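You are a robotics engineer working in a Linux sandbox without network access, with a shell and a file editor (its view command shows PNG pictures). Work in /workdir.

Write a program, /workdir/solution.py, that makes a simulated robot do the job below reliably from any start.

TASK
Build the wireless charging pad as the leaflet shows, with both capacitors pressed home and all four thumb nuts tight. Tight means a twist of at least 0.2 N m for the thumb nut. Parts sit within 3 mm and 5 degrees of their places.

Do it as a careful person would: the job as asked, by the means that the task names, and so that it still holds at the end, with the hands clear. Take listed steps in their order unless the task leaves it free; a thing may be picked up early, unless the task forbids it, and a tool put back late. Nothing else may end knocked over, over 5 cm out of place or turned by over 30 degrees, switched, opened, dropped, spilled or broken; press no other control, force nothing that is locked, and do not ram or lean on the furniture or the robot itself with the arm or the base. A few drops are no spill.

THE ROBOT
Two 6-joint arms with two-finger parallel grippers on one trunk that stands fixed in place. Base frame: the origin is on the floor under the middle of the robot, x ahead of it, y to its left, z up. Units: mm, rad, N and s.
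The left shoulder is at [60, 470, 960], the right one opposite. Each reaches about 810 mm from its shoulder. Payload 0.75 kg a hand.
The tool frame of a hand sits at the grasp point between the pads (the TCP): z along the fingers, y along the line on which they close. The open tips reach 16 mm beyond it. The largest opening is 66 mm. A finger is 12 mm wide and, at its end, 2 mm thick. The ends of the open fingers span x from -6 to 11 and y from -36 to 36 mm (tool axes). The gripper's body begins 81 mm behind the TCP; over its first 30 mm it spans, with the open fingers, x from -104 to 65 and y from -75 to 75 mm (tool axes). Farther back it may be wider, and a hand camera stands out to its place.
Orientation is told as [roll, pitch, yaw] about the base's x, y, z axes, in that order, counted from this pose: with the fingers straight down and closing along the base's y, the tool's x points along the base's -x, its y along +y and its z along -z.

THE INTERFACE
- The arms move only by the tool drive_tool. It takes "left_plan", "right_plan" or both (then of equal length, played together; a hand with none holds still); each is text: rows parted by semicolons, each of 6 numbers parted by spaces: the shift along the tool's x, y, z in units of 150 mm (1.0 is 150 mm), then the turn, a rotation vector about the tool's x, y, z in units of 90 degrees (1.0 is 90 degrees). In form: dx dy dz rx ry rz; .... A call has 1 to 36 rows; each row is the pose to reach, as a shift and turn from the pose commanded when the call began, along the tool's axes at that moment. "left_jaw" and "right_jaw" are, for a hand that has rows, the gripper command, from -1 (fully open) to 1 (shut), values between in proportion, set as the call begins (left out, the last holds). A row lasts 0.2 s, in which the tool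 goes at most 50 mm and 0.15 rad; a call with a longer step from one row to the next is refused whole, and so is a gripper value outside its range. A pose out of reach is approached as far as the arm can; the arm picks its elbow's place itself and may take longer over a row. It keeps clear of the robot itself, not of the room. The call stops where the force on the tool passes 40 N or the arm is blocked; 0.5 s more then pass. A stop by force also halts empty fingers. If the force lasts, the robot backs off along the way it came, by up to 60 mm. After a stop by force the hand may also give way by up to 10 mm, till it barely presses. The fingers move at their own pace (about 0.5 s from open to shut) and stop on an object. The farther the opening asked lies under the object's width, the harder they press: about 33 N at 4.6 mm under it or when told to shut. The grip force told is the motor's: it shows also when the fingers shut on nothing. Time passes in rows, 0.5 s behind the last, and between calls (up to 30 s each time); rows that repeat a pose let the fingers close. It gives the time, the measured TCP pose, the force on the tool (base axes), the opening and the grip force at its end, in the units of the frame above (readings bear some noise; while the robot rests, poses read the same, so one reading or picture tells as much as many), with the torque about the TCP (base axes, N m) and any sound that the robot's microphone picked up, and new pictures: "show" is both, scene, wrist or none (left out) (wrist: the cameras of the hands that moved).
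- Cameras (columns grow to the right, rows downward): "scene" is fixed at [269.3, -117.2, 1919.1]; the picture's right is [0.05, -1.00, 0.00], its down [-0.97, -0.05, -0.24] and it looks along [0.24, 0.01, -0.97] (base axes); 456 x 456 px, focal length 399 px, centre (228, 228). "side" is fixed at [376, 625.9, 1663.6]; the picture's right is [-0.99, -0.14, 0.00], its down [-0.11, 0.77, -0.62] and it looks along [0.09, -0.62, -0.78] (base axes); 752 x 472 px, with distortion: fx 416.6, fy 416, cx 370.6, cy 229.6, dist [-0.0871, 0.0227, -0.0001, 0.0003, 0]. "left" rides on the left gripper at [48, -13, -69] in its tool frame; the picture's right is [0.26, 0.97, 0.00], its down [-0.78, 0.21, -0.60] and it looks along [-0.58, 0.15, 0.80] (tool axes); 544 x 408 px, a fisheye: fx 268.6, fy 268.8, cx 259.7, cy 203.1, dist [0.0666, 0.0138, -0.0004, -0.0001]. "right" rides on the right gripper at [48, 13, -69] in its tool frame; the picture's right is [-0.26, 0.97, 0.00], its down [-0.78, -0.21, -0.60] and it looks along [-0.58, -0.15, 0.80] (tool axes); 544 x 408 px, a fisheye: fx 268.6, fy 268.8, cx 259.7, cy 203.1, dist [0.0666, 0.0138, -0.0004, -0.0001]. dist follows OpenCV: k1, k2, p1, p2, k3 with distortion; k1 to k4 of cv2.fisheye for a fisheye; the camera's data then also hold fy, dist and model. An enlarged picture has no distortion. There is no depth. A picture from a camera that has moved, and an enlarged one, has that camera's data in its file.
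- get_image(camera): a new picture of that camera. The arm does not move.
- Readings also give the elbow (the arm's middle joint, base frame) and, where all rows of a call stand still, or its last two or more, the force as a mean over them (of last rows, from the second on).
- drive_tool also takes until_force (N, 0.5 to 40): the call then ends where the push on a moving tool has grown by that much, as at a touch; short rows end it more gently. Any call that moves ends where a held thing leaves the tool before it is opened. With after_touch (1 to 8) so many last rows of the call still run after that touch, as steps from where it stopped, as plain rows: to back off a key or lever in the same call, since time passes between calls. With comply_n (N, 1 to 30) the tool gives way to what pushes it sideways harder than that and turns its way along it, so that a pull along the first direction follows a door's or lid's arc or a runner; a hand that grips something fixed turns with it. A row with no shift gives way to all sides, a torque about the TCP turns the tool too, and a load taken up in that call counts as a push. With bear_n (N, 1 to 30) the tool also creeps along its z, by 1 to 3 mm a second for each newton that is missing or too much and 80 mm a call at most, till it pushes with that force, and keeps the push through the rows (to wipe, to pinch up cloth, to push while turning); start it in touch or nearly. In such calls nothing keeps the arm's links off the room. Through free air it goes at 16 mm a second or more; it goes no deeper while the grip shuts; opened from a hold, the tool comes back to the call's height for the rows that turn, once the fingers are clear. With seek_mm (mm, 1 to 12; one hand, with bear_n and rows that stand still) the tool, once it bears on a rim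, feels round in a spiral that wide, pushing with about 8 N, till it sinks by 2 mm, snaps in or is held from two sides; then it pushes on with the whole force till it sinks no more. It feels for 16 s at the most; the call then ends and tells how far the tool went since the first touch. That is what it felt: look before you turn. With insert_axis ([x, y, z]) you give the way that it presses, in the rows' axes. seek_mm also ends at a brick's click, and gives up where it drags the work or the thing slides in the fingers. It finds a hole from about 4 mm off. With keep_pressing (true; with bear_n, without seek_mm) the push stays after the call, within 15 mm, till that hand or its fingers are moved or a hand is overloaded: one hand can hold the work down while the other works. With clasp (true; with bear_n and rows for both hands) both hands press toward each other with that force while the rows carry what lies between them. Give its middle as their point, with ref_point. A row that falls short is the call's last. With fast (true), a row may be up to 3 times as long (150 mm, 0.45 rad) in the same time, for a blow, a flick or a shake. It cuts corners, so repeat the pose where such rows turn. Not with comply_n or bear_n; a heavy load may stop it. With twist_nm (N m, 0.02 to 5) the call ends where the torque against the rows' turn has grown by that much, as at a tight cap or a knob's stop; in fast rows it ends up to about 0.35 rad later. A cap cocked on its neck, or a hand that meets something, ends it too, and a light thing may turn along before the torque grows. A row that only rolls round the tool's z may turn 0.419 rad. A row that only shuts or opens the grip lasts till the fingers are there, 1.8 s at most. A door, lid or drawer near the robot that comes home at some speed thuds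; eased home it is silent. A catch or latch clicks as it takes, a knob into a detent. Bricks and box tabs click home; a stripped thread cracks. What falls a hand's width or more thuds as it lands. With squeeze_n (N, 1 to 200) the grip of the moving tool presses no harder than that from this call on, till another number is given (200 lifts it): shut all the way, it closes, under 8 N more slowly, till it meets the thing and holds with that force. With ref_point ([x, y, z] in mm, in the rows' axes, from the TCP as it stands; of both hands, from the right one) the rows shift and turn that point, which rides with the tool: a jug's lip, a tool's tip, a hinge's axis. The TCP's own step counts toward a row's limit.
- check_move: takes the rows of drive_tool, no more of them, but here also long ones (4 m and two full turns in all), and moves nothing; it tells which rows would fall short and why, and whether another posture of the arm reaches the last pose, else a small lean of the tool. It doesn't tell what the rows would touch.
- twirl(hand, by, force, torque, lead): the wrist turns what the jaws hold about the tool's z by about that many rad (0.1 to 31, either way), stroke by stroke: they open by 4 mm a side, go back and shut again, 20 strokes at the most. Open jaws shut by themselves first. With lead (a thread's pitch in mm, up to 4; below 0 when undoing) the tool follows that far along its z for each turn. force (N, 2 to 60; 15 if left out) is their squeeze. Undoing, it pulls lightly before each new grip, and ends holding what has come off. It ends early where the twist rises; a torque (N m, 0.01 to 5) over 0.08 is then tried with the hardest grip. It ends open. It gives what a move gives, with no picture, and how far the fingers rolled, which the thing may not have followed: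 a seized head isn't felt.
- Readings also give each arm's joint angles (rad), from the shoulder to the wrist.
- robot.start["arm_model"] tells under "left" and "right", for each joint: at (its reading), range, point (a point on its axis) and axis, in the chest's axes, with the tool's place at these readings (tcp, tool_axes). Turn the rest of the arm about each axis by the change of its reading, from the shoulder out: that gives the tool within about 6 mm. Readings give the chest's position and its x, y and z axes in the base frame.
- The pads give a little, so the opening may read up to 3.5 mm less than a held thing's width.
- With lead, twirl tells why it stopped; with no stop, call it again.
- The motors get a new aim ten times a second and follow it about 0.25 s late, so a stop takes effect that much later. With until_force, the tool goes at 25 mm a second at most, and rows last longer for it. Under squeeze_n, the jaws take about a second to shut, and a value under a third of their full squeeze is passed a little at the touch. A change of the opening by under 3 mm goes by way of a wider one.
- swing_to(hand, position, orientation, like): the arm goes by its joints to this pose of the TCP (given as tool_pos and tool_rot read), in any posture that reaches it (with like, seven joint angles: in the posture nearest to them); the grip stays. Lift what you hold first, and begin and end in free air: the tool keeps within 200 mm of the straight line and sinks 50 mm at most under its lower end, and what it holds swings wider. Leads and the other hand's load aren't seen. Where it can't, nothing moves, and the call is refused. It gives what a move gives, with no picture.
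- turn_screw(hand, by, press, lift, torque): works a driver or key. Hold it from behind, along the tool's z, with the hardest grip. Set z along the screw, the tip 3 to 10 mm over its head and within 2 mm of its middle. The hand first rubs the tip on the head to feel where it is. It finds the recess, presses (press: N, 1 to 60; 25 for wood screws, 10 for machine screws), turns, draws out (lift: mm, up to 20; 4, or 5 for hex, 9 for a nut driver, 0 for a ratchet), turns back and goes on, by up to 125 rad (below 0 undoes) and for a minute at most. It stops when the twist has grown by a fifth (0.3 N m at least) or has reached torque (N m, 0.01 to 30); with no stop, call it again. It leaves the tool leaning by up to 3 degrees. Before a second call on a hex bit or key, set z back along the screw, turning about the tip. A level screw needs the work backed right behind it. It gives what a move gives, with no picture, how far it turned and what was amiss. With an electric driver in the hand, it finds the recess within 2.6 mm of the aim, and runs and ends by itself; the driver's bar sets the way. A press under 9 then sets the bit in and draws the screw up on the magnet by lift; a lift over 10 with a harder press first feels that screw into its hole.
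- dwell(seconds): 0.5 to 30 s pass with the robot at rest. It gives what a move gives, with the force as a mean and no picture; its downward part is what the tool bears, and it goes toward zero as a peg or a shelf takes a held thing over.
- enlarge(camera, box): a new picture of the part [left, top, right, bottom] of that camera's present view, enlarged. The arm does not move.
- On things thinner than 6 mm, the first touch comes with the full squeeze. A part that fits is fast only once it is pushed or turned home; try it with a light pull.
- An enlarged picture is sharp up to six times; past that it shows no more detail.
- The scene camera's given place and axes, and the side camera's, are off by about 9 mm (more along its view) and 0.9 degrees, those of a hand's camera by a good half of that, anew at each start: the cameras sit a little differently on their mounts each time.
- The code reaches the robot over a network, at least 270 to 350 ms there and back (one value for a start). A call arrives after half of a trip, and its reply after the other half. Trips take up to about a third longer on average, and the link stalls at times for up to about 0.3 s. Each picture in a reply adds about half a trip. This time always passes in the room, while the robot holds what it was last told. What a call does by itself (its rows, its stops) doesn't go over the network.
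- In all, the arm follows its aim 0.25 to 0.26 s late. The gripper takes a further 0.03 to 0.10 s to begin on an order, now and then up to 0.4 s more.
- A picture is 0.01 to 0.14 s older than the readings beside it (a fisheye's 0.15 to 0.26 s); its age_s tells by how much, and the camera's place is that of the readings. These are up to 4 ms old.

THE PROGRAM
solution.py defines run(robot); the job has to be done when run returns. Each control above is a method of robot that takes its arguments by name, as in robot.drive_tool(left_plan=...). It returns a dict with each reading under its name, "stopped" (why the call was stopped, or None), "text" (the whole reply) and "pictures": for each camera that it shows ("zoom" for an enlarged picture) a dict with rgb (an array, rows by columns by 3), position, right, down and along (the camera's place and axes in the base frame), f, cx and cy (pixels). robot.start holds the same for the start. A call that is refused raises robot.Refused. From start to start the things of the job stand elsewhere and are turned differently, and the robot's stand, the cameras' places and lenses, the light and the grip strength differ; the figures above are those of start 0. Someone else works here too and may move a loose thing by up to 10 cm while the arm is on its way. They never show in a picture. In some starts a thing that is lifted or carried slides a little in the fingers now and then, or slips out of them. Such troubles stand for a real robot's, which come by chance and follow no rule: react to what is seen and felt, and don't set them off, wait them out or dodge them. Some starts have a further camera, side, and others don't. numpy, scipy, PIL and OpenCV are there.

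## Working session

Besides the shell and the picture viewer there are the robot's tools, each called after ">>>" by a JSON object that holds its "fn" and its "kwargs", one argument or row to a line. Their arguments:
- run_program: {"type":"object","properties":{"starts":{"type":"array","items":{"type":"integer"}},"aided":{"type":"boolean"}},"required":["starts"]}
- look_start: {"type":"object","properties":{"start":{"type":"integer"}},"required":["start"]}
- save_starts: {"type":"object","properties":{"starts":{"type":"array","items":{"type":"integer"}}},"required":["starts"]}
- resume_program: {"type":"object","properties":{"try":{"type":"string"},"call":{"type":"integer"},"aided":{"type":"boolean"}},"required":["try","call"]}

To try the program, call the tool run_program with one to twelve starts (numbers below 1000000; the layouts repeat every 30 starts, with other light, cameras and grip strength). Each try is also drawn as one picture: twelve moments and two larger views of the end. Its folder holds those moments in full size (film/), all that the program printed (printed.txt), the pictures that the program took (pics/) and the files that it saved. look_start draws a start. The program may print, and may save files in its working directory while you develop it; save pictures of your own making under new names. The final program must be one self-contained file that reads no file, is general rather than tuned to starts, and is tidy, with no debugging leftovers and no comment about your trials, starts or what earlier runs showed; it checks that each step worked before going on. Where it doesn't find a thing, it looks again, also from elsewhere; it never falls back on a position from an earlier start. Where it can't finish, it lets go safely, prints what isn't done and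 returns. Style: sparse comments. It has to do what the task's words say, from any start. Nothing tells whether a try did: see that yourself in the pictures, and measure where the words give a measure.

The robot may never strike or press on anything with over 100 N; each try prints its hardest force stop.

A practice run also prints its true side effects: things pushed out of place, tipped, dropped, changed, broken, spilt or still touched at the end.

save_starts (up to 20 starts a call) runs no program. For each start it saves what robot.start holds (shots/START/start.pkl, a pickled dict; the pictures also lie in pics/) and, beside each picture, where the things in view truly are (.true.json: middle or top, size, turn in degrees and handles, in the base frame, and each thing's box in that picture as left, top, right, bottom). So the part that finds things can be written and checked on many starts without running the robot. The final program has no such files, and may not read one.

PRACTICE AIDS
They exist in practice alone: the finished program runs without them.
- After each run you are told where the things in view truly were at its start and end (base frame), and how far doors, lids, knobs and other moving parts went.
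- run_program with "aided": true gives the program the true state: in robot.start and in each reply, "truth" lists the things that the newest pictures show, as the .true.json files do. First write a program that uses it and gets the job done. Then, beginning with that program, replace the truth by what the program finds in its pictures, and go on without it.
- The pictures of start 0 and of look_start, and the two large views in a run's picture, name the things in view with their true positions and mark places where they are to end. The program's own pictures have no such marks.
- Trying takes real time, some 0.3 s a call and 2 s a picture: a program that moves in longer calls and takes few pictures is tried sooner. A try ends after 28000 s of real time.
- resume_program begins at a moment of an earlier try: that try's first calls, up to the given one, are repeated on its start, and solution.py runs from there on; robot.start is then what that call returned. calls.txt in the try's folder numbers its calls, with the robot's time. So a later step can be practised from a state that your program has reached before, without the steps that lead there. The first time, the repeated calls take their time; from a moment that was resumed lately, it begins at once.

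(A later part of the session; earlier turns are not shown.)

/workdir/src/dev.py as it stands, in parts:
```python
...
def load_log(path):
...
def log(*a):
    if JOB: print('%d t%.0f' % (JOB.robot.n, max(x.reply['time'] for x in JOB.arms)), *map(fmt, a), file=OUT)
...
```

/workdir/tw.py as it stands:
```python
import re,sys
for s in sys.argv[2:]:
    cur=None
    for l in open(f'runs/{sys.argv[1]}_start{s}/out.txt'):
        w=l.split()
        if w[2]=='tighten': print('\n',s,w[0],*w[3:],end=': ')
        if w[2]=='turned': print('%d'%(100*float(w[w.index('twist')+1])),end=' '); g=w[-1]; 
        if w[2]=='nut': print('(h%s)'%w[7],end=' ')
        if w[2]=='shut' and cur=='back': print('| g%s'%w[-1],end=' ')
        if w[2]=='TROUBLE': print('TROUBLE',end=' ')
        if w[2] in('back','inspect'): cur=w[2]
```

```bash
cd /workdir && python3 lint.py; grep -n "tighten\|turned\|nut [01]\|back \|TROUBLE\|HEARD" runs/021_start0/out.txt | head -70 | cut -c1-220
```

```text
unused local way at
unused local aims_along push
unused local home_in slant
unused local home_in end
unused local rod x
unused local rod y
unused local rod a
unused local rod grow
unused local placed T
unused local search line
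unused local fingers width
unused local fingers wedge
unused local fingers knuckle
unused local fingers root
unused local pinches closing
unused local pinches width
unused local pinches depths
unused local pinches centres
unused local find_fingers arm
unused local settings trunk
unused local find_fixtures guess
unused local sunk relief
unused local tumbled count
unused local finger_points spacing
unused local finger_points z
unused local both_sides points
unused local both_sides opening
unused local loose kind
unused local free_seats taken
unused local shapes without
unused local lane_to goal
unused local lane_to plate
unused local best_stroke step
unused local in_the_way margin
unused local in_the_way relief
unused local look_round arm
unused local slide_base room
unused local pack names
unused local persistent_id s
unused local run at
never used: ['LAST', '_', 'load_log', 'persistent_id', 'persistent_load', 'pic_of', 'run', 't0', 'tag']
unknown attrs: ['__dict__']
20:32 t121 found thumb nut 0.77/1.68 (412,-151,747 t0) 0.74/1.67 (521,-274,752 t0) 0.72/1.64 (381,-451,747 t0) 0.64/1.58 (548,-475,747 t0)
25:33 t137 refit thumb nut 0.26 201 True [-3.9 -5.5 0.0 0.0 -0.0 -0.0]
26:36 t150 found thumb nut 0.66/1.68 (457,-115,747 t0)
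53:61 t228 refit thumb nut 0.72 202 True [-1.0 0.2 0.2 -0.0 -0.1 -0.0]
62:71 t254 refit thumb nut 0.66 202 True [0.6 -0.1 0.1 0.0 -0.0 0.0]
316:227 t654 refit thumb nut 0.84 179 True [0.5 1.4 0.3 -0.1 0.0 -0.0]
337:242 t698 inspect thumb nut 0.80 412 [-0.0 -0.1 6.4 2.3 -0.6 0.0]
339:242 t698 tighten right 25 lean 0
341:243 t702 nut 0.71 204 [0.0 -0.0 5.1 0.0 0.0 0.0]
344:246 t714 turned [-1.1 0.2 -1.3 -0.3 0.1 0.2] lag [-7.2 -37.1 0.0 0.5 -5.7 4.6] M [-15.0 6.0 14.0] F [4.4 6.3 -1.5] twist 0.14 w 23.8 g 12
345:247 t718 back 0 [0.5 0.3 -1.2 -0.1 0.0 -0.1]
347:247 t718 nut 0.57 204 [0.0 -0.0 5.7 0.0 0.0 -0.0]
349:249 t722 turned [-0.5 0.5 -1.2 -0.1 0.1 0.1] lag [-5.5 -36.8 -0.4 -0.6 -2.5 5.2] M [-25.0 16.0 13.0] F [4.3 7.0 -0.2] twist 0.13 w 23.3 g 33
350:250 t724 turned [-0.6 0.2 -1.1 -0.0 0.1 0.1] lag [-5.4 -35.6 -10.9 -0.5 0.9 4.9] M [-1.0 3.0 14.0] F [0.6 0.3 -6.4] twist 0.14 w 23.3 g 33
351:251 t725 turned [-0.5 0.0 -1.0 -0.1 -0.0 0.1] lag [-5.3 -34.9 -20.3 0.8 3.7 5.0] M [-14.0 12.0 11.0] F [0.3 1.9 -4.4] twist 0.11 w 23.3 g 32
352:252 t726 turned [0.0 -0.5 -0.7 -0.1 -0.1 -0.3] lag [-4.9 -33.8 -20.8 3.8 3.4 -3.5] M [9.0 8.0 10.0] F [-1.9 -2.8 -4.8] twist 0.10 w 23.3 g 33
353:253 t728 turned [-0.4 -0.1 -0.3 -0.0 0.0 0.1] lag [-4.8 -20.7 -19.8 2.3 1.8 6.2] M [5.0 -11.0 11.0] F [-4.7 -5.7 0.1] twist 0.11 w 23.3 g 33
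354:254 t729 turned [-0.2 -0.2 -0.3 -0.1 0.1 -0.0] lag [-4.4 -21.5 -18.3 -0.0 -2.1 4.1] M [0.0 -7.0 11.0] F [-4.3 -5.1 0.6] twist 0.11 w 23.3 g 33
355:255 t731 turned [-0.1 -0.4 -0.6 -0.2 -0.0 -0.0] lag [-0.6 -22.2 -9.7 2.6 -2.1 2.0] M [-4.0 7.0 4.0] F [0.5 -1.2 -1.1] twist 0.04 w 23.3 g 33
356:256 t732 turned [-0.1 -0.6 -0.6 -0.2 -0.1 0.1] lag [-4.8 -34.1 -11.8 5.6 -0.0 4.3] M [15.0 -15.0 9.0] F [-1.6 -0.8 -4.7] twist 0.09 w 23.3 g 33
357:257 t734 turned [-0.2 -0.7 -0.4 -0.2 -0.0 -0.2] lag [-4.5 -21.0 -19.8 4.8 -1.5 -0.4] M [4.0 -5.0 12.0] F [-3.8 -4.3 0.8] twist 0.12 w 23.3 g 33
358:258 t735 turned [-0.3 -0.5 -0.6 -0.2 -0.1 -0.0] lag [-0.9 -20.5 -21.1 5.6 0.5 2.1] M [6.0 -9.0 12.0] F [-5.3 -5.5 0.3] twist 0.12 w 23.3 g 33
359:259 t737 turned [-0.4 -0.4 -0.6 -0.1 -0.0 -0.2] lag [-4.9 -20.7 -21.0 3.8 0.6 -0.2] M [-2.0 -1.0 8.0] F [-3.5 -4.4 0.7] twist 0.08 w 23.3 g 33
360:260 t738 turned [-0.5 -0.3 -0.6 -0.1 0.0 -0.1] lag [-4.7 -20.8 -21.0 2.8 0.5 3.1] M [3.0 -12.0 12.0] F [-5.2 -6.5 1.1] twist 0.12 w 23.3 g 33
361:261 t740 turned [-0.5 -0.2 -0.6 -0.1 0.0 0.4] lag [-4.9 -21.2 -20.2 0.2 -0.1 10.5] M [-2.0 -14.0 12.0] F [-5.5 -7.6 0.2] twist 0.12 w 23.3 g 33
362:262 t741 turned [-0.5 -0.2 -0.6 -0.1 0.1 0.3] lag [-4.6 -21.1 -20.3 -0.4 -0.0 9.8] M [2.0 -10.0 13.0] F [-6.1 -5.0 -0.3] twist 0.13 w 23.3 g 33
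363:263 t743 turned [-0.6 -0.2 -0.7 -0.1 0.1 0.0] lag [-4.9 -21.6 -19.8 0.1 -0.6 4.7] M [4.0 -6.0 10.0] F [-5.6 -6.3 -0.6] twist 0.10 w 23.3 g 33
364:264 t744 turned [-0.5 -0.2 -0.5 -0.1 0.0 0.1] lag [-5.2 -34.0 -20.3 1.2 -0.2 5.6] M [0.0 -6.0 14.0] F [-0.9 -0.3 -2.4] twist 0.14 w 23.3 g 34
365:265 t746 turned [-0.4 -0.2 -0.5 -0.0 0.0 -0.1] lag [-4.5 -20.7 -20.9 2.4 1.0 2.3] M [4.0 -7.0 12.0] F [-5.5 -5.9 -0.6] twist 0.12 w 23.3 g 34
366:266 t747 turned [-0.1 -0.4 -0.0 -0.2 0.0 -0.0] lag [-4.5 -21.3 -17.8 1.4 -1.7 3.4] M [7.0 -4.0 8.0] F [-4.9 -6.3 -0.2] twist 0.08 w 23.3 g 33
367:267 t748 turned [-0.5 0.7 -0.0 0.1 0.2 -0.0] lag [-4.5 -21.8 -8.3 -1.5 -4.2 5.5] M [-7.0 -6.0 10.0] F [-1.5 -1.5 -0.2] twist 0.10 w 23.3 g 33
370:271 t760 inspect thumb nut 0.81 411 [-0.1 -0.2 5.4 1.4 -2.5 0.0]
374:272 t765 refit thumb nut 0.76 208 True [-0.5 -0.3 0.2 0.0 -0.1 -0.0]
400:288 t806 inspect thumb nut 0.81 416 [0.1 0.2 6.2 0.0 -1.0 -0.0]
402:288 t806 tighten right 18 lean 15
404:289 t813 nut 0.80 206 [0.0 -0.0 5.9 0.0 0.0 0.0]
407:292 t824 turned [-1.1 0.3 -0.7 0.0 -0.1 0.1] lag [2.3 -8.3 -28.5 -3.0 7.0 2.1] M [12.0 1.0 8.0] F [-8.2 -8.8 -0.3] twist 0.05 w 23.8 g 12
408:293 t828 back 0 [-0.0 1.2 0.4 0.1 -0.2 -0.0]
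410:293 t828 nut 0.76 206 [-0.0 -0.0 5.5 0.1 -0.0 0.0]
411:294 t834 turned [-0.3 0.5 1.3 -0.1 -0.2 -0.0] lag [2.2 -9.1 -20.4 -1.0 0.1 1.4] M [16.0 -1.0 10.0] F [-10.4 -8.3 1.5] twist 0.06 w 23.8 g 12
412:295 t838 back 1 [-0.5 0.7 -0.6 -0.0 -0.2 -0.1]
413:296 t844 turned [-0.3 0.4 0.0 -0.1 -0.2 -0.0] lag [2.3 -10.5 -22.1 -0.6 3.2 0.5] M [8.0 -1.0 9.0] F [-8.8 -8.6 1.4] twist 0.07 w 24.0 g 16
414:297 t848 back 2 [0.7 0.3 0.3 -0.1 -0.1 -0.1]
415:298 t853 turned [-0.1 0.8 0.8 0.2 -0.2 0.1] lag [3.4 -7.1 -25.7 -4.7 7.9 4.0] M [4.0 5.0 11.0] F [-4.8 -4.8 0.6] twist 0.11 w 24.2 g 16
416:299 t857 back 3 [-0.3 1.4 0.4 0.2 -0.3 0.2]
418:299 t857 nut 0.77 206 [-0.0 -0.0 4.4 0.1 -0.0 0.0]
419:300 t863 turned [0.6 0.2 0.5 0.2 -0.3 -0.1] lag [4.0 -7.8 -25.8 -1.5 9.2 0.7] M [10.0 -7.0 6.0] F [-8.0 -7.6 0.9] twist 0.03 w 24.0 g 12
420:301 t866 back 4 [-0.1 0.8 1.7 0.2 -0.2 0.2]
421:302 t872 turned [-0.1 0.7 1.7 -0.1 -0.2 0.1] lag [2.1 -9.2 -19.1 -0.7 0.0 3.8] M [11.0 -11.0 11.0] F [-9.5 -10.0 1.6] twist 0.07 w 23.8 g 12
422:303 t875 back 5 [-0.3 0.3 0.5 -0.1 -0.1 0.2]
423:304 t881 turned [-0.5 0.8 0.8 -0.0 -0.2 -0.0] lag [1.6 -10.2 -20.2 -1.1 0.9 1.1] M [12.0 -5.0 13.0] F [-9.7 -10.2 1.5] twist 0.09 w 24.0 g 15
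424:305 t885 back 6 [0.8 -0.3 0.4 -0.0 -0.3 -0.2]
426:305 t885 nut 0.82 206 [-0.0 -0.0 3.4 0.1 -0.0 0.0]
427:306 t890 turned [-1.1 0.7 0.8 0.1 -0.3 0.2] lag [1.4 -4.5 -31.6 -1.3 9.7 2.1] M [11.0 4.0 9.0] F [-8.0 -7.9 1.2] twist 0.07 w 24.2 g 16
428:307 t894 back 7 [0.0 0.2 0.3 -0.1 -0.4 0.1]
429:308 t900 turned [-0.3 0.7 0.9 -0.1 0.1 0.0] lag [3.1 -13.3 -12.8 -5.8 -6.3 6.2] M [10.0 -4.0 8.0] F [-9.7 -9.7 3.0] twist 0.05 w 24.0 g 12
430:309 t903 back 8 [0.4 1.1 0.7 -0.1 -0.3 0.1]
431:310 t909 turned [0.2 0.5 1.7 -0.0 -0.1 0.2] lag [3.5 -10.1 -17.0 -3.6 -1.8 7.4] M [12.0 -6.0 4.0] F [-9.7 -10.0 1.6] twist 0.00 w 23.8 g 13
432:311 t913 back 9 [-0.2 -0.4 0.4 -0.0 -0.2 -0.3]
434:311 t913 nut 0.80 206 [0.0 -0.0 2.4 0.1 0.0 -0.0]
435:312 t918 turned [-0.2 0.3 0.6 0.1 -0.2 -0.1] lag [3.0 -7.8 -25.5 -1.9 5.9 0.3] M [8.0 3.0 8.0] F [-8.6 -8.5 0.9] twist 0.06 w 23.8 g 12
436:313 t922 back 10 [-0.4 0.8 1.3 0.3 -0.3 0.1]
437:314 t928 turned [-0.4 0.2 1.4 0.1 -0.1 0.1] lag [3.6 -6.2 -25.5 -4.4 4.0 6.0] M [13.0 -4.0 8.0] F [-9.9 -9.8 2.3] twist 0.04 w 24.0 g 14
438:315 t931 back 11 [0.4 1.2 0.9 0.1 -0.2 0.1]
439:316 t937 turned [0.8 0.2 1.4 0.0 -0.0 0.1] lag [4.7 -12.2 -13.6 -4.5 -3.1 8.7] M [17.0 -4.0 7.0] F [-9.6 -10.2 3.1] twist 0.02 w 24.2 g 16
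440:317 t941 back 12 [-0.3 -0.1 0.1 -0.2 -0.2 0.0]
442:317 t941 nut 0.77 206 [-0.0 -0.0 1.3 0.1 -0.0 -0.0]
443:318 t946 turned [-0.2 0.5 0.9 -0.1 -0.1 -0.0] lag [2.3 -11.5 -17.1 -1.0 -2.4 2.7] M [12.0 -2.0 10.0] F [-7.9 -7.6 2.5] twist 0.07 w 24.0 g 15
444:319 t950 back 13 [-0.6 0.7 0.3 0.2 0.0 -0.1]
445:320 t956 turned [-0.2 0.4 0.5 -0.0 -0.1 -0.2] lag [3.2 -11.3 -18.4 -3.3 -0.8 1.2] M [11.0 7.0 6.0] F [-9.3 -9.7 1.1] twist 0.04 w 23.8 g 12
```

```bash
cd /workdir && python3 tw.py 021 0 2 6 7 9; python3 tw.py 020 0 2 7 19; cat e7.py; ls runs/011_start2 runs/011_start14 runs/012_start14; grep -n -i "twirl" runs/01[12]_start*/calls.txt | cut -c1-300 | head
```

```text
 0 242 right 25 lean 0: (h5.1) 14 (h5.7) | g33.60 13 14 11 10 11 11 4 9 12 12 8 12 12 13 10 14 12 8 10 
 0 288 right 18 lean 15: (h5.9) 5 (h5.5) 6 7 11 (h4.4) 3 7 9 (h3.4) 7 5 0 (h2.4) 6 4 2 (h1.3) 7 4 5 (h0.1) 9 13 | g32.70 24 28 28 23 24 20 27 15 10 5 16 26 30 33 34 36 32 30 27 
 0 368 left 25 lean 0: (h6.6) 13 (h6.0) 13 | g32.90 12 10 12 9 10 13 10 8 13 9 11 9 8 17 11 14 13 11 11 
 0 420 left 14 lean 33: (h6.1) 4 (h5.8) 0 3 2 (h5.0) 4 3 0 (h4.1) 5 -1 -1 (h3.3) 5 3 11 (h2.5) 5 14 | g33.30 -3 4 20 -1 -2 -9 10 -8 -1 -7 -2 -1 -2 -2 -6 -9 -6 -6 -5 
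 2 194 right 25 lean 0: (h5.5) 17 (h5.8) | g25.30 10 13 6 8 10 7 10 11 9 7 5 9 8 6 11 15 12 10 8 
 2 237 right 25 lean 3: (h5.2) 12 (h5.4) 10 14 | g25.00 7 9 7 6 2 13 8 2 7 8 11 8 7 7 8 7 10 8 14 
 2 285 left 25 lean 0: (h6.7) 15 (h5.9) | g24.90 6 5 9 13 10 6 8 5 9 10 11 5 9 3 6 5 10 12 10 
 2 331 left 25 lean 0: (h6.7) 11 (h5.7) 4 5 13 (h4.3) 11 12 11 (h2.8) 7 8 7 (h1.2) 7 10 TROUBLE 
 2 363 left 25 lean 0: (h0.6) 23 (h0.1) | g25.30 26 23 28 32 19 23 28 27 23 25 16 20 13 18 24 26 31 33 31 
 6 227 right 25 lean 0: (h3.9) 11 (h5.8) 15 | g32.00 8 7 12 14 10 6 15 8 11 11 9 6 17 5 14 11 7 13 14 
 6 280 left 25 lean 0: (h7.1) 6 (h5.6) 4 6 9 (h4.0) 9 4 7 (h2.7) 6 12 7 (h0.8) 4 6 16 (h-0.3) | g32.00 18 21 28 24 33 31 31 37 41 
 6 342 right 15 lean 24: (h5.6) 4 (h5.4) 8 5 -1 (h4.5) 1 10 2 (h3.5) 2 7 5 (h2.7) 6 8 10 (h1.8) 6 6 4 (h0.9) 8 2 7 (h0.0) 12 20 | g31.60 14 18 4 7 17 25 19 18 21 31 33 34 36 31 33 21 26 30 21 
 7 218 right 25 lean 0: (h5.0) 10 (h4.9) 9 9 10 (h3.6) 11 12 6 (h1.6) 6 10 11 (h1.8) 12 10 24 (h0.8) | g24.70 11 36 28 34 36 28 26 25 20 21 13 15 19 24 31 31 32 30 30 
 7 299 right 25 lean 0: (h6.3) 10 (h6.1) 8 7 8 (h4.7) 9 10 8 (h3.1) 10 10 9 (h1.2) 6 8 11 (h-0.1) TROUBLE 
 7 332 right 25 lean 0: (h7.4) TROUBLE 
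 7 339 right 25 lean 0: (h6.9) TROUBLE 
 7 346 right 25 lean 0: (h5.9) 9 (h6.0) 21 | g25.00 23 20 19 14 13 15 16 26 30 32 31 31 28 30 28 24 18 25 17 
 7 393 left 25 lean 0: (h6.3) 12 (h5.7) 11 9 12 (h4.3) 9 8 10 (h2.9) 8 9 9 (h1.1) 15 | g25.00 7 2 13 5 7 5 5 9 8 7 8 10 7 8 12 9 14 12 4 
 7 459 left 25 lean 3: (h6.2) 7 (h5.6) 12 6 10 (h4.1) 9 12 6 (h2.5) 11 8 11 (h1.1) 13 16 | g25.20 14 12 15 18 19 20 23 24 27 35 25 28 30 25 23 24 22 19 16 
 9 239 right 25 lean 0: (h4.8) 13 (h5.1) | g23.70 10 12 5 10 7 6 7 11 8 9 7 7 14 10 10 8 12 9 10 
 9 284 right 25 lean 0: (h4.5) 15 (h5.4) | g24.30 10 13 13 3 8 5 16 13 10 8 14 6 8 7 13 15 6 14 8 
 9 331 left 25 lean 0: (h6.9) 7 (h5.9) 7 11 7 (h4.4) 7 8 9 (h2.8) 12 11 2 (h1.4) 10 10 15 (h0.1) | g23.70 11 9 20 19 19 21 24 25 34 25 24 27 26 21 25 15 15 14 8 
 9 401 left 18 lean 18: (h6.4) 6 (h5.8) 1 10 4 (h4.7) 8 3 7 (h3.6) 3 10 3 (h2.7) 5 5 11 (h1.7) 8 6 6 (h0.7) 12 12 13 (h-0.0) | g23.80 19 25 19 28 24 22 19 21 16 25 13 11 7 12 23 26 32 20 22 TROUBLE TROUBLE TROUBLE TROUBLE TROUBLE TROUBLE TROUBLE TROUBLE TROUBLE TROUBLE TROUBLE TROUBLE TROUBLE TROUBLE TROUBLE TROUBLE TROUBLE TROUBLE TROUBLE TROUBLE TROUBLE TROUBLE TROUBLE TROUBLE def run(robot):
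    robot=Spy(robot); truth=robot.start['truth']; start=int(os.getcwd().split('start')[-1])
    (L,R),base,X=setup(robot)
    def things(n,a): return sorted([t for t in truth if t['name']==n and t['tilt']==0],key=lambda t:norm(np.array(t['centre'][:2])-[450,SHOULDER[a.side][1]*.6]))
    def at(t,dz=0): return X@flat(*t['centre'][:2],t['centre'][2]+dz,t['yaw']*DEG)
    if start in (3,23):
        a=R; t=things('spacer',a)[0]; P=flat(*at(t)[:3,3]); G=tip_at((0,0,6),.6,0)
        held=pick(a,SPACER,P,G,34); seat=inv(base)@flat(*apply(base,(-70,-74,30)))
        goal,held=hover(a,SPACER,held,base,seat,60,80)
        a.move(raised(goal,1),step=10,free=False,look=True); print('down',difference(a.tool,goal)*K); st(a); release(a,30,80); check(a,SPACER,base@seat,base)
        t=things('thumb nut',a)[0]; P=flat(*at(t)[:3,3]); G=tip_at((0,0,0),.6,0)
        held=pick(a,NUT,P,G,40,0,90); seat=inv(base)@flat(*apply(base,(-70,-74,74)))
        goal,held=hover(a,NUT,held,base,seat,3,30); robot.enlarge(camera='right',box=[200,120,320,240])
        a.move(raised(goal,-4),step=5,free=False,hold=2,look=True); print('down',difference(a.tool,goal)*K); st(a)
        robot.tag='twirl'
        for k in range(8):
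            r=robot.twirl(hand='right',by=6.28 if k<3 else 20.,lead=1.,torque=.3); a.note(r); print(r['text'].split('time:')[0][:400],[k for k in r if not k.startswith(('left','right_'))] if k==0 else ''); st(a); print(difference(a.tool,goal)*K)
            a.note(robot.get_image(camera='right')); h=inhand(a,NUT,held); print('nut',apply(inv(base),(a.tool@h)[:3,3])); held=h
            if r['stopped']: break
        a.sync(); release(a,50)
    if start in (14,20):
        a=L; t=things('ferrite bar',a)[0]; P=at(t); 
        if abs(wrap(yaw_of(P)))>PI/2: P=P@flat(0,0,0,PI)
        G=tip_at((0,0,-3),0,.15)
        held=pick(a,BAR,P,G,30); seat=POCKETS[2]@flat(0,0,6,PI)
        goal,held=hover(a,BAR,held,base,seat,8)
        a.move(raised(goal,-1),step=6,free=False,hold=1,look=True); print('down',difference(a.tool,goal)*K); st(a); release(a,24,80); check(a,BAR,base@seat,base)
        t=things('film capacitor',a)[0]; P=at(t,3)
        if wrap(yaw_of(P))<0: P=P@flat(0,0,0,PI)
        G=tip_at((0,0,2),-PI/2,.45)
        held=pick(a,CAPACITOR,P,G,60,6,80); seat=flat(120,60,32,PI/2)
        goal,held=hover(a,CAPACITOR,held,base,seat,9,70); robot.enlarge(camera='left',box=[160,80,360,280])
        a.move(raised(goal,3),step=5,free=False,hold=2,look=True); print('down',difference(a.tool,goal)*K); st(a)
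        for f in (3,6,10,14,18,24):
            a.drive(a.aims_along([goal],push=-UP*f)*3); print('push',f,difference(a.tool,goal)*K); st(a); print(a.reply['text'].split('time:')[0][:200],[l for l in a.reply['text'].split('\n') if 'sound' in l.lower() or 'click' in l.lower()])
        a.move(a.tool,free=False,hold=2,look=True); inhand(a,CAPACITOR,held); release(a,60,60); check(a,CAPACITOR,base@seat,base)
    if start in (2,19):
        a=L; T=tip_at(apply(base,(0,0,24)),-.8,.45)
        a.move(raised(T,90),jaw=40); a.move(T); a.settle(T,1,2); a.drive([a.aim]*5,jaw=0,look=True); st(a,'post')
        T=a.tool
        for d in (10,20,30,40,50,60,70,80):
            a.move(shifted(T,[-d,0,0]),step=5,free=False,hold=1); print('drag',d,difference(a.tool,T)*K); st(a)
        a.move(a.tool,free=False,hold=2); release(a,50,100)
        f=find_base(view_of(a),base[:2,3],120,np.arange(-40,40,4)*DEG); print(f and difference(f.pose,base)*K)
        a=R; a2=L; L.move(park['left'])
        t=things('clear cover',a)[0]; P=flat(*at(t)[:2,3],759,yaw_of(at(t))+PI/2); G=tip_at((0,0,8),PI/2,0.)
        held=pick(a,COVER,P,G,34,3,40); a.note(robot.dwell(seconds=1)); st(a); a.move(raised(P@inv(held),-1),step=10,free=False); release(a,34); R.move(park['right'])
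        a=L; t=things('copper coil',a)[0]; P=flat(*at(t)[:2,3],745,yaw_of(at(t))+PI/2)@flat(-16,0,0); G=tip_at((0,0,10),-PI/2*.5,0.3)
        held=pick(a,COIL,P,G,60,3,40); a.note(robot.dwell(seconds=1)); st(a); print(difference(a.tool,fk('left',a.goal+a.offset))*K); a.move(raised(P@inv(held),-1),step=10,free=False); release(a,60)
runs/011_start14:
cal.pkl
calls.txt
film
film.png
log.pkl
out.txt
pics
printed.txt
solution.py

runs/011_start2:
cal.pkl
calls.txt
film
film.png
log.pkl
out.txt
pics
printed.txt
solution.py

runs/012_start14:
calls.txt
film
film.png
log.pkl
pics
printed.txt
solution.py
runs/011_start23/calls.txt:51:51 186.8 s twirl
runs/011_start3/calls.txt:46:46 160.0 s twirl
```

```bash
cd /workdir && tail -n 15 runs/011_start3/printed.txt | cut -c1-700; tail -n 12 runs/011_start23/printed.txt | cut -c1-700; tail -n 8 runs/011_start3/calls.txt;  tail -n 8 runs/011_start23/calls.txt; cat cx.py | head -40
```

```text
Traceback (most recent call last):
  File "solution.py", line 839, in run
    a.note(robot.get_image(camera='right')); h=inhand(a,NUT,held); print('nut',apply(inv(base),(a.tool@h)[:3,3])); held=h
    ~~~~~~^^^^^^^^^^^^^^^^^^^^^^^^^^^^^^^^^
  File "solution.py", line 224, in note
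    turn = Rotation.from_euler('xyz', reply[side + '_tool_rot']).as_matrix()
                                      ~~~~~^^^^^^^^^^^^^^^^^^^^
KeyError: 'right_tool_rot'
Traceback (most recent call last):
  File "solution.py", line 839, in run
    a.note(robot.get_image(camera='right')); h=inhand(a,NUT,held); print('nut',apply(inv(base),(a.tool@h)[:3,3])); held=h
    ~~~~~~^^^^^^^^^^^^^^^^^^^^^^^^^^^^^^^^^
  File "solution.py", line 224, in note
    turn = Rotation.from_euler('xyz', reply[side + '_tool_rot']).as_matrix()
                                      ~~~~~^^^^^^^^^^^^^^^^^^^^
KeyError: 'right_tool_rot'
40 115.6 s drive_tool
41 116.7 s drive_tool
42 117.7 s drive_tool
43 118.8 s drive_tool
44 119.1 s enlarge
45 120.9 s drive_tool
46 160.0 s twirl
47 160.3 s get_image
45 120.3 s drive_tool
46 121.4 s drive_tool
47 122.4 s drive_tool
48 123.5 s drive_tool
49 123.8 s enlarge
50 125.6 s drive_tool
51 186.8 s twirl
52 187.1 s get_image
import glob,sys
exec(''.join(open(f).read() for f in sorted(glob.glob('/workdir/src/[1-9]*.py'))+['/workdir/src/dev.py']))
from mont import mont
KINDS={k.name:k for k in LEAFLET_ORDER}
def unpack(d):
    v=View.__new__(View); v.veiled=False; v.__dict__.update(d); v.rgb=cv2.imdecode(d['rgb'],1); N=NAMED()
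    v.others=[(fingers(s[1]) if isinstance(s,tuple) else getattr(N[s],'shape',N[s]),T) for s,T in d['others']]; return v
def contexts(run,*names):
    C=pickle.load(open(f'runs/{run}/ctx.pkl','rb')) if os.path.exists(f'runs/{run}/ctx.pkl') else load_log(f'runs/{run}/snaps/ctx.pkl')
    C=[c for c in C if not names or c['name'] in names]
    for c in C: c['run']=run; c['views']=[unpack(d) for d in c['views']]; c['kind']=KINDS.get(c['kind'])
    return C
def tile(fit,text,size=300,k=0):
    if len(fit.outlines)<=k: return np.zeros((size,size,3),np.uint8)
    o=fit.outlines[k]; v=o.view; px=v.project(apply(fit.pose,o.points)); e,_=o.errors(fit.pose); c=(px.min(0)+px.max(0))/2; h=max((px.max(0)-px.min(0)).max()/2+12,30); s=size/2/h
    M=np.float32([[s,0,s*(h-c[0]+.5)-.5],[0,s,s*(h-c[1]+.5)-.5]])
    im=cv2.warpAffine(np.uint8(255*(np.clip(v.rgb*v.gain,0,255)/255.)**.7),M,(size,size),flags=cv2.INTER_CUBIC)[:,:,::-1].copy()
    for p,m,x in zip(px,o.merit,e): cv2.circle(im,tuple(np.round((M@np.r_[p,1])*8).astype(int)),6,(0,255,0) if m>0 and abs(x)<.8 else (0,200,255) if m>0 else (255,0,255),-1,cv2.LINE_AA,3)
    cv2.putText(im,text,(2,12),0,.42,(0,255,255),1); return im
```

```bash
cd /workdir && cat > /tmp/a.py <<'E'
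exec(open('cx.py').read())
for s in (3,23):
    for e in load_log(f'runs/011_start{s}/log.pkl'):
        if e['name']=='twirl': print(e['kw']); print(e['r']['text'][:1100])
E
python3 /tmp/a.py
```

```text
{'hand': 'right', 'by': 6.28, 'lead': 1.0, 'torque': 0.3}
time: 160.0
left_tool_pos: [303.0, 435.9, 1003.6]
left_tool_rot: [-0.096, -0.03, 0.049]
left_wrist_force: [0.5, -0.1, -0.3]
left_mean force: [0.18, 0.11, 0.01]
left_moment: [0.04, -0.01, -0.01]
left_gripper_width: 66.0
left_grip_force: 0.0
left_joint angles: [0.065, -0.386, 0.0, 2.152, 0.094, 1.337, 0.091]
left_elbow: [2.9, 473.9, 1259.9]
right_tool_pos: [350.4, -128.7, 824.2]
right_tool_rot: [-0.005, 0.018, 0.557]
right_wrist_force: [-2.2, -2.1, 0.5]
right_mean force: [-0.79, -0.47, -0.32]
right_moment: [0.01, -0.08, 0.01]
right_gripper_width: 65.7
right_grip_force: 0.0
right_joint angles: [0.866, 0.525, 0.0, 1.632, 0.002, 1.004, 0.307]
right_elbow: [191.1, -316.0, 1189.9]
chest position: [-0.1, 0.0, 959.9]
chest axes: [[1.0, 0.0, 0.0], [0.0, 1.0, 0.0], [0.0, 0.0, 1.0]]
fingers rolled: 6.283
strokes: 4
{'hand': 'right', 'by': 6.28, 'lead': 1.0, 'torque': 0.3}
time: 186.8
left_tool_pos: [287.9, 450.1, 1001.3]
left_tool_rot: [-0.005, 0.03, 0.033]
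left_wrist_force: [0.0, 0.9, 0.2]
left_mean force: [-0.03, -0.12, -0.26]
left_moment: [0.02, 0.02, -0.02]
left_gripper_width: 66.0
left_grip_force: 0.0
left_joint angles: [0.082, -0.391, 0.0, 2.161, 0.009, 1.401, 0.112]
left_elbow: [1.0, 475.2, 1259.8]
right_tool_pos: [395.6, -178.3, 811.9]
right_tool_rot: [-0.066, -0.026, -2.421]
right_wrist_force: [-1.5, -1.2, 1.0]
right_mean force: [-0.92, -0.83, 1.03]
right_moment: [0.01, 0.06, 0.03]
right_gripper_width: 66.0
right_grip_force: 0.0
right_joint angles: [0.686, 0.543, 0.0, 1.649, 0.079, 0.977, 3.061]
right_elbow: [218.8, -339.0, 1186.2]
chest position: [-0.1, -0.0, 960.1]
chest axes: [[1.0, 0.0, 0.0], [0.0, 1.0, 0.0], [0.0, 0.0, 1.0]]
fingers rolled: 5.777
strokes: 4
```

```bash
cd /workdir && grep -l "tight\|still" u*.py t*.py; ls -t u*.py | head -4; cat u9.py u10.py | head -60; cat src/45_detect.py
```

```text
tw.py
u11.py
u10.py
u9.py
u8.py
exec(open('cx.py').read())
import re,collections
O=pickle.load(open('runs/022_start16/body.pkl','rb'))
print(collections.Counter(re.sub(r'[-\d.]+','#',t)[:150] for s,T,t in O).most_common(6))
im=np.full((900,1300,3),255,np.uint8)
for s,T,t in O:
    w=T[:3,3]-HAND*T[:3,2]; q=ik(s,T); y=w[1]*np.sign(SHOULDER[s][1]); bad="body" in t
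    col=(0,0,255) if bad else (0,160,0) if 'short' not in t else (255,0,0)
    cv2.circle(im,(int(500+y*1.2),int(440-(w[0]-60)*2)),4,col,-1)
    cv2.circle(im,(int(500+y*1.2),int(880-(w[2]-850)*1.5)),4,col,-1)
    if bad: print(s[0],'w %.0f %.0f %.0f'%(w[0],y,w[2]),'q0 %.2f'%abs(q[0]),'palm %.0f'%apply(T,PALM)[:,0].min(),re.findall(r'row \d[^;]*; short by [\d.]+',t)[-1:][0][:5],re.findall(r'short by ([\d.]+)',t))
for x in (100,150,200,250): cv2.line(im,(0,440-(x-60)*2),(1300,440-(x-60)*2),(200,200,200)); cv2.putText(im,str(x),(0,440-(x-60)*2),0,.5,(0,0,0))
for y in range(-300,700,100): cv2.line(im,(int(500+y*1.2),0),(int(500+y*1.2),900),(200,200,200)); cv2.putText(im,str(y),(int(500+y*1.2),15),0,.5,(0,0,0))
cv2.imwrite('v/a.png',im[:460])
exec(open('cx.py').read())
import re,collections
O=pickle.load(open('runs/022_start16/body.pkl','rb'))
print(collections.Counter(re.findall(r'joint (\d) at',t)[0] for s,T,t in O if 'joint' in t and 'at its end' in t))
O=[(s,T,"body" in t) for s,T,t in O if 'body' in t or 'short' not in t]
neck=skin((-30,30),(-30,30),(-225,-110),20.)
bad=np.array([o[2] for o in O])
for name,C in (('palm',PALM),('palm+neck',np.vstack([PALM,neck]))):
    P=np.array([apply(T,C) for s,T,_ in O]); res=[]
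    for X in range(150,240,5):
        for Z in range(760,900,5):
            d=np.minimum(X-P[...,0],Z-P[...,2]).max(1); res.append((((d>0)!=bad).sum(),((d<0)&bad).sum(),X,Z))
    print(name,sorted(res)[:4],[r for r in sorted(res) if r[1]==0][:3])
P=np.array([apply(T,np.vstack([PALM,KNUCKLE])) for s,T,_ in O])
d=np.minimum(175-P[...,0],840-P[...,2]).max(1)
print(np.sort(d[bad])[:8], np.sort(d[~bad])[-12:])
for (s,T,b),x in zip(O,d):
    if b and x<3: print(s,T[:3,3],T[:3,3]-HAND*T[:3,2],ik(s,T),x)


# ---------------------------------------------------------------- finding the trays and the parts

HUES = {'mat': (-.165, -.085), 'tray': (-.105, .075), 'grey': (0, -.02), 'red': (.9, -.06), 'gold': (.25, -.92),
        'copper': (.45, -.32), 'pink': (.22, .03), 'beige': (.07, -.28)}


def share_of(hue, tones):
    """How surely each tone is of that hue and of no other."""
    odds = {}
    for name, (a, b) in HUES.items():
        spread = .045 + .18 * np.hypot(a, b)
        odds[name] = (1 + ((tones[..., 1] - a) ** 2 + (tones[..., 2] - b) ** 2) / (8 * spread ** 2)) ** -6
    return odds[hue] / sum(odds.values())


def worth(view, points):
    """A view counts for more the nearer it is and the steeper it looks down."""
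    sight = view.eye - points
    return np.maximum(sight[..., 2], 0) ** 3 / (sight ** 2).sum(-1) ** 2.5 * 1e5


def evidence(views, points, hue, shade=0):
    """How far the views agree on the hue at a grid of points; with a shade, also on its being lighter or darker than round about."""
    total, weights = np.zeros(points.shape[:2]), np.zeros(points.shape[:2])
    for view in views:
        rows, columns = np.nonzero(view.inside(view.project(points[::6, ::6])) & (worth(view, points[::6, ::6]) > .04))
        if len(rows):
            window = np.s_[max(6 * rows.min() - 6, 0):6 * rows.max() + 7, max(6 * columns.min() - 6, 0):6 * columns.max() + 7]
            colours, seen = view.colours(points[window])
            tones = tone(colours)
            share, weight = share_of(hue, tones), seen * worth(view, points[window])
            if shade:
                about = cv2.medianBlur(np.uint8(tones[..., 0] * 40), 31) / 40
                share *= np.clip(.5 + shade * (tones[..., 0] - about) / .3, 0, 1)
            total[window] += share * weight
            weights[window] += weight
    return np.float32(total / (weights + .02))


def match(image, outlines, step, ring=6.):
    """For each place of some outlines: the mean of the image inside them, less most of that just outside."""
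    half = int((np.abs(np.vstack(outlines)).max() + ring) / step) + 2
    inside = np.zeros((2 * half + 1,) * 2, np.uint8)
    for outline in outlines:
        cv2.fillConvexPoly(inside, cv2.convexHull(np.int32(np.round((outline / step + half) * 8))), 1, cv2.LINE_8, 3)
    outside = cv2.dilate(inside, round_kernel(int(ring / step))) - inside
    return cv2.filter2D(image, -1, np.float32(inside / inside.sum() - .7 * outside / outside.sum()), borderType=cv2.BORDER_CONSTANT)


def find_fixtures(views, near):
    """The places of the two trays and of the bench."""
    points = level_grid(near, (330, 600), BENCH + 6, 4.)
    blue, found = evidence(views, points, 'tray'), []
    outlines = [tray.solids[0][1][0, :, :2] for tray in TRAYS]
    for yaw in steps_to(15, 1) * DEG:
        _, score, _, (i, j) = cv2.minMaxLoc(match(blue, [outline @ rot_z(yaw)[:2, :2].T for outline in outlines], 4., 16.))
        found.append((score, flat(*points[j, i, :2], BENCH, yaw)))
    middle, places = max(found, key=lambda v: v[0])[1], {}
    bare, views = views, [view.among([(TABLE, middle)]) for view in views]
    for tray, outline in zip(TRAYS, outlines):
        centre, found = outline.mean(0), []
        for yaw in yaw_of(middle) + steps_to(12, 1.5) * DEG:
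            scores = match(blue, [(outline - centre) @ rot_z(yaw)[:2, :2].T], 4., 16.)
            scores[np.linalg.norm(points - apply(middle, np.r_[centre, 0]), axis=2) > 110] = 0
            _, score, _, (i, j) = cv2.minMaxLoc(scores)
            found.append((score, flat(*points[j, i, :2], BENCH, yaw) @ flat(*-centre, 0)))
        guess = max(found, key=lambda v: v[0])[1]
        fits = [Fit(views, tray, guess, belief(30, 30, .3, .001, .001, .08), reach) for reach in (7., 14.)]
        fit = max(fits, key=lambda fit: fit.support)
        if fit.support < .3:
            raise Trouble('a tray was not found')
        places[tray] = fit.pose
    middle = mean_pose(list(places.values()))
    views = [view.among(list(places.items()) + [(FLOOR, middle), (BACKDROP, middle)]) for view in bare]
    edge = Fit(views, TABLE, middle, belief(15, .1, .1, .0001, .0001, .02), 10.)
    return {TABLE: edge.pose if edge.support > .15 else middle, FLOOR: middle, **places}


def best_views(views, point, count=3):
    seeing = [view for view in views if view.inside(view.project(point), 15)]
    return sorted(seeing, key=lambda view: -worth(view, point))[:count]


def tidy(kind, T):
    """A round part's turn about its own axis can't be seen: it is taken as the one that has its y level."""
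    if not kind.round:
        return T
    if abs(T[2, 2]) > .99:
        return T @ flat(0, 0, 0, -yaw_of(T) * np.sign(T[2, 2]))
    y = unit(np.cross(T[:3, 2], UP))
    return pose(T[:3, 3], np.c_[np.cross(y, T[:3, 2]), y, T[:3, 2]])


def levelled(kind, T, relief):
    """The pose in which the part lies flat on what is under it, if there is such a one close by."""
    ups = np.vstack([kind.rests @ turn[:3, :3] for turn in kind.turns])
    up = ups[(ups @ T[2, :3]).argmax()]
    axis = T[:3, :3] @ up
    if axis[2] < np.cos(12 * DEG):
        return None
    T = pose(T[:3, 3], rot_exp(unit(np.cross(axis, UP)) * np.arccos(min(axis[2], 1))) @ T[:3, :3])
    corners = apply(T, kind.shape.corners)
    feet = corners[corners[:, 2] < corners[:, 2].min() + .5]
    ground = relief.under(feet.mean(0) + np.linspace(0, .9, 12)[:, None, None] * (feet - feet.mean(0)))
    drops = np.array([np.median(ground), ground.max()]) - feet[:, 2].min()
    drop = drops[np.abs(drops).argmin()]
    return raised(T, drop) if abs(drop) < 4.5 else None


def right_way_up(views, T):
    """Above 0 where the capacitor's print and legs are seen where T has them, below 0 where at the other end."""
    total = 0.
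    for view, (side, turn) in itertools.product(views, ((1, np.eye(4)), (-1, HALF_TURNS[2]))):
        P, sight = T @ turn, view.eye - T[:3, 3]
        facing, nearness = P[:3, 2] @ unit(sight), 300 / norm(sight)
        if facing > .15:
            colours, seen = view.colours(apply(P, level_grid((0, 0), (11, 2.5), 14.8, .8)))
            red = tone(view.sample(view.project(apply(P, level_grid((0, 0), (17, 7), 14.8, 1.)))))[..., 1]
            pale = 1 - tone(colours)[..., 1] / max(np.percentile(red, 85), .5)
            total += side * facing * nearness * (np.clip(pale - .2, -.2, .2) * seen).mean()
        for x in (-15, 15) if abs(facing) < .6 else ():
            points = apply(P, grid(x + np.array([-4., 0, 4]), [0], (-17.5, -18.5, -19.5)).reshape(3, 3, 3))
            colours, seen = view.among([(CAPACITOR_BODY, P)]).colours(points, 3.)
            left, middle, right = tone(colours).mean(1) * (1, 2, 2)
            total += side * seen.all() * nearness * .2 * min(norm(middle - left), norm(middle - right), norm(middle - (left + right) / 2), .4)
    return total


def sunk(kind, T, relief):
    """How deep the part would lie in what is under it."""
    points = apply(T, kind.shape.points[::3])
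    return np.max(np.min([relief.under(points + d) for d in grid((-2, 2), (-2, 2), [0])], 0) - points[:, 2])


def fit_loose(views, kind, guesses, relief, reach=6.):
    """The best of the fits from some guesses, laid flat where that suits the views as well."""
    fits = sorted((Fit(views, kind.shape, T, belief(6, 6, 4, .25, .25, .3), reach, doubtful=True) for T in guesses),
                  key=lambda fit: -fit.support)
    best = None
    for fit in [fit for fit in fits[:3] if fit.support >= fits[0].support - .2]:
        fit.flat, level = False, levelled(kind, tidy(kind, fit.pose), relief)
        if level is not None:
            other = Fit(views, kind.shape, level, belief(5, 5, .3, .004, .004, .3), 3., doubtful=True)
            other.flat, other.support = True, other.support + .1
            fit = other if other.support > fit.support else fit
        if fit.count < 30 or sunk(kind, fit.pose, relief) > 4:
            fit.support = 0.
        fit.merit = fit.support + .1 * (abs(fit.pose[2, 2]) > .95)
        best = fit if best is None or fit.merit > best.merit else best
    best.pose = tidy(kind, best.pose)
    return best


def fit_part(views, kind, guesses, relief, reach=6.):
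    """As fit_loose, and with a capacitor the right way round."""
    fit = fit_loose(views, kind, guesses, relief, reach)
    if kind is CAPACITOR and fit.merit > .3:
        both = [fit, fit_loose(views, kind, [fit.pose @ HALF_TURNS[2]], relief, 3.)]
        fit = max(both, key=lambda fit: fit.support + 2 * right_way_up(views, fit.pose))
    return fit


def tumbled(views, centre):
    """Poses, at any slant, in which a capacitor's body touches the planes that graze its red patch in each view."""
    normals, offsets = [], []
    for view in views:
        count, patches = cv2.connectedComponents(np.uint8(share_of('red', tone(view.rgb * view.gain)) > .6))
        hits = cv2.remap(np.float32(patches), np.float32(view.project(level_grid(centre, 10, centre[2], 2))), None, cv2.INTER_NEAREST)
        if hits.any():
            pixels = np.argwhere(patches == np.bincount(np.int32(hits[hits > 0])).argmax())[:, ::-1]
            rays, sight = view.rays(pixels), unit(centre - view.eye)
            for angle in np.arange(16) * PI / 8:
                out = rot_exp(sight * angle) @ unit(np.cross(sight, view.camera[:3, 0]))
                slopes = (rays @ out) / (rays @ sight)
                if view.inside(pixels[slopes.argmax()]):
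                    normals.append(unit(out - slopes.max() * sight))
                    offsets.append(normals[-1] @ view.eye)
    if len(normals) < 12:
        return []
    normals, turns = np.array(normals), Rotation.random(6000, random_state=0).as_matrix()
    gaps = np.array(offsets) - normals @ centre - np.abs(normals @ turns) @ CAPACITOR_BODY.corners.max(0)
    shifts = gaps @ normals @ np.linalg.inv(normals.T @ normals + .01 * np.eye(3))
    misfit, found = np.minimum(np.abs(gaps - shifts @ normals.T), 4).sum(1), []
    for k in np.argsort(misfit)[:30]:
        if len(found) < 3 and all(np.abs(np.diag(turns[k].T @ T[:3, :3])).min() < .92 for T in found):
            found.append(pose(centre + shifts[k], turns[k]))
    return found


def find_parts(views, kind, count, centre, half, relief, keep_out, known):
    """Up to so many fits of parts of a kind in an area, other than the known ones, the best first."""
    step = 4. if kind is COIL else 2.
    points = level_grid(centre, half, 0., step)
    floor, allowed = relief.floor(points), (relief.under(points, 4) > BENCH - 1) & (keep_out.under(points, 5) < BENCH)
    body, trials, images = kind.shape.solids[0][1].reshape(-1, 3), [], {}
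    for up in kind.rests:
        height = 21 if kind is COVER else 39 if kind is SPACER and up[2] else 9
        if height not in images:
            images[height] = evidence(views, points + (floor + height)[..., None] * UP, kind.hue, kind.shade) * allowed
        yaws = [0.] if kind is COIL or (kind.round and up[2]) else np.arange(0, 180, 10) * DEG
        poses = [flat(0, 0, 0, yaw) @ kind.lying(up) for yaw in yaws]
        scores = np.array([match(images[height], [apply(T, body)[:, :2]], step) for T in poses])
        trials.append((poses, scores.max(0), scores.argmax(0)))
    points[..., 2] = floor
    score, fits = np.max([trial[1] for trial in trials], 0), []
    for _ in range(2 * count + 10):
        peak = np.unravel_index(score.argmax(), score.shape)
        if score[peak] < .2 or sum(fit.merit > .8 + score[peak] for fit in fits) >= count:
            break
        distance = np.linalg.norm(points[..., :2] - points[peak][:2], axis=2)
        near = [view.among((kind.shape, fit.pose) for fit in fits) for view in best_views(views, points[peak] + 15 * UP)]
        guesses = []
        for poses, scores, which in trials:
            at = np.unravel_index(np.where(distance < 12, scores, -1).argmax(), score.shape)
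            guesses += alternatives(near, kind, shifted(poses[which[at]], points[at]), relief)
        if kind is CAPACITOR:
            guesses += tumbled(near, points[peak] + 16 * UP)
        fit = fit_part(near, kind, guesses, relief)
        fit.merit += score[peak]
        score[distance < 12] = 0
        if fit.support > .45 and all(norm(fit.pose[:3, 3] - other.pose[:3, 3]) > 11 for other in fits + known):
            fits.append(fit)
            corners = apply(fit.pose, body)[:, :2] - points[0, 0, :2]
            covered = cv2.fillConvexPoly(np.zeros(score.shape, np.uint8), cv2.convexHull(np.int32(corners / step + .5)), 1)
            score[cv2.dilate(covered, round_kernel(2)) > 0] = 0
    return sorted(fits, key=lambda fit: -fit.merit)[:count]


def alternatives(views, kind, T, relief):
    """Guesses at a part's pose, given where its outline lies."""
    if kind is COIL:
        turned = [T @ flat(0, 0, 0, yaw) for yaw in np.arange(0, 360, 3) * DEG]
        tab = np.array([apply(other, grid((80, 88, 102), (-24, -5, 0, 5, 24), [3])) for other in turned])
        beige = sum(share_of('beige', tone(view.sample(view.project(tab)))).mean(1) for view in views)
        return [turned[ndimage.uniform_filter1d(beige, 3, mode='wrap').argmax()]] if views else [T]
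    if kind is COVER:
        return [T, raised(T, relief.under(apply(T, level_grid((0, 0), 80, 0, 4))).max() - T[2, 3])]
    return [T]
```

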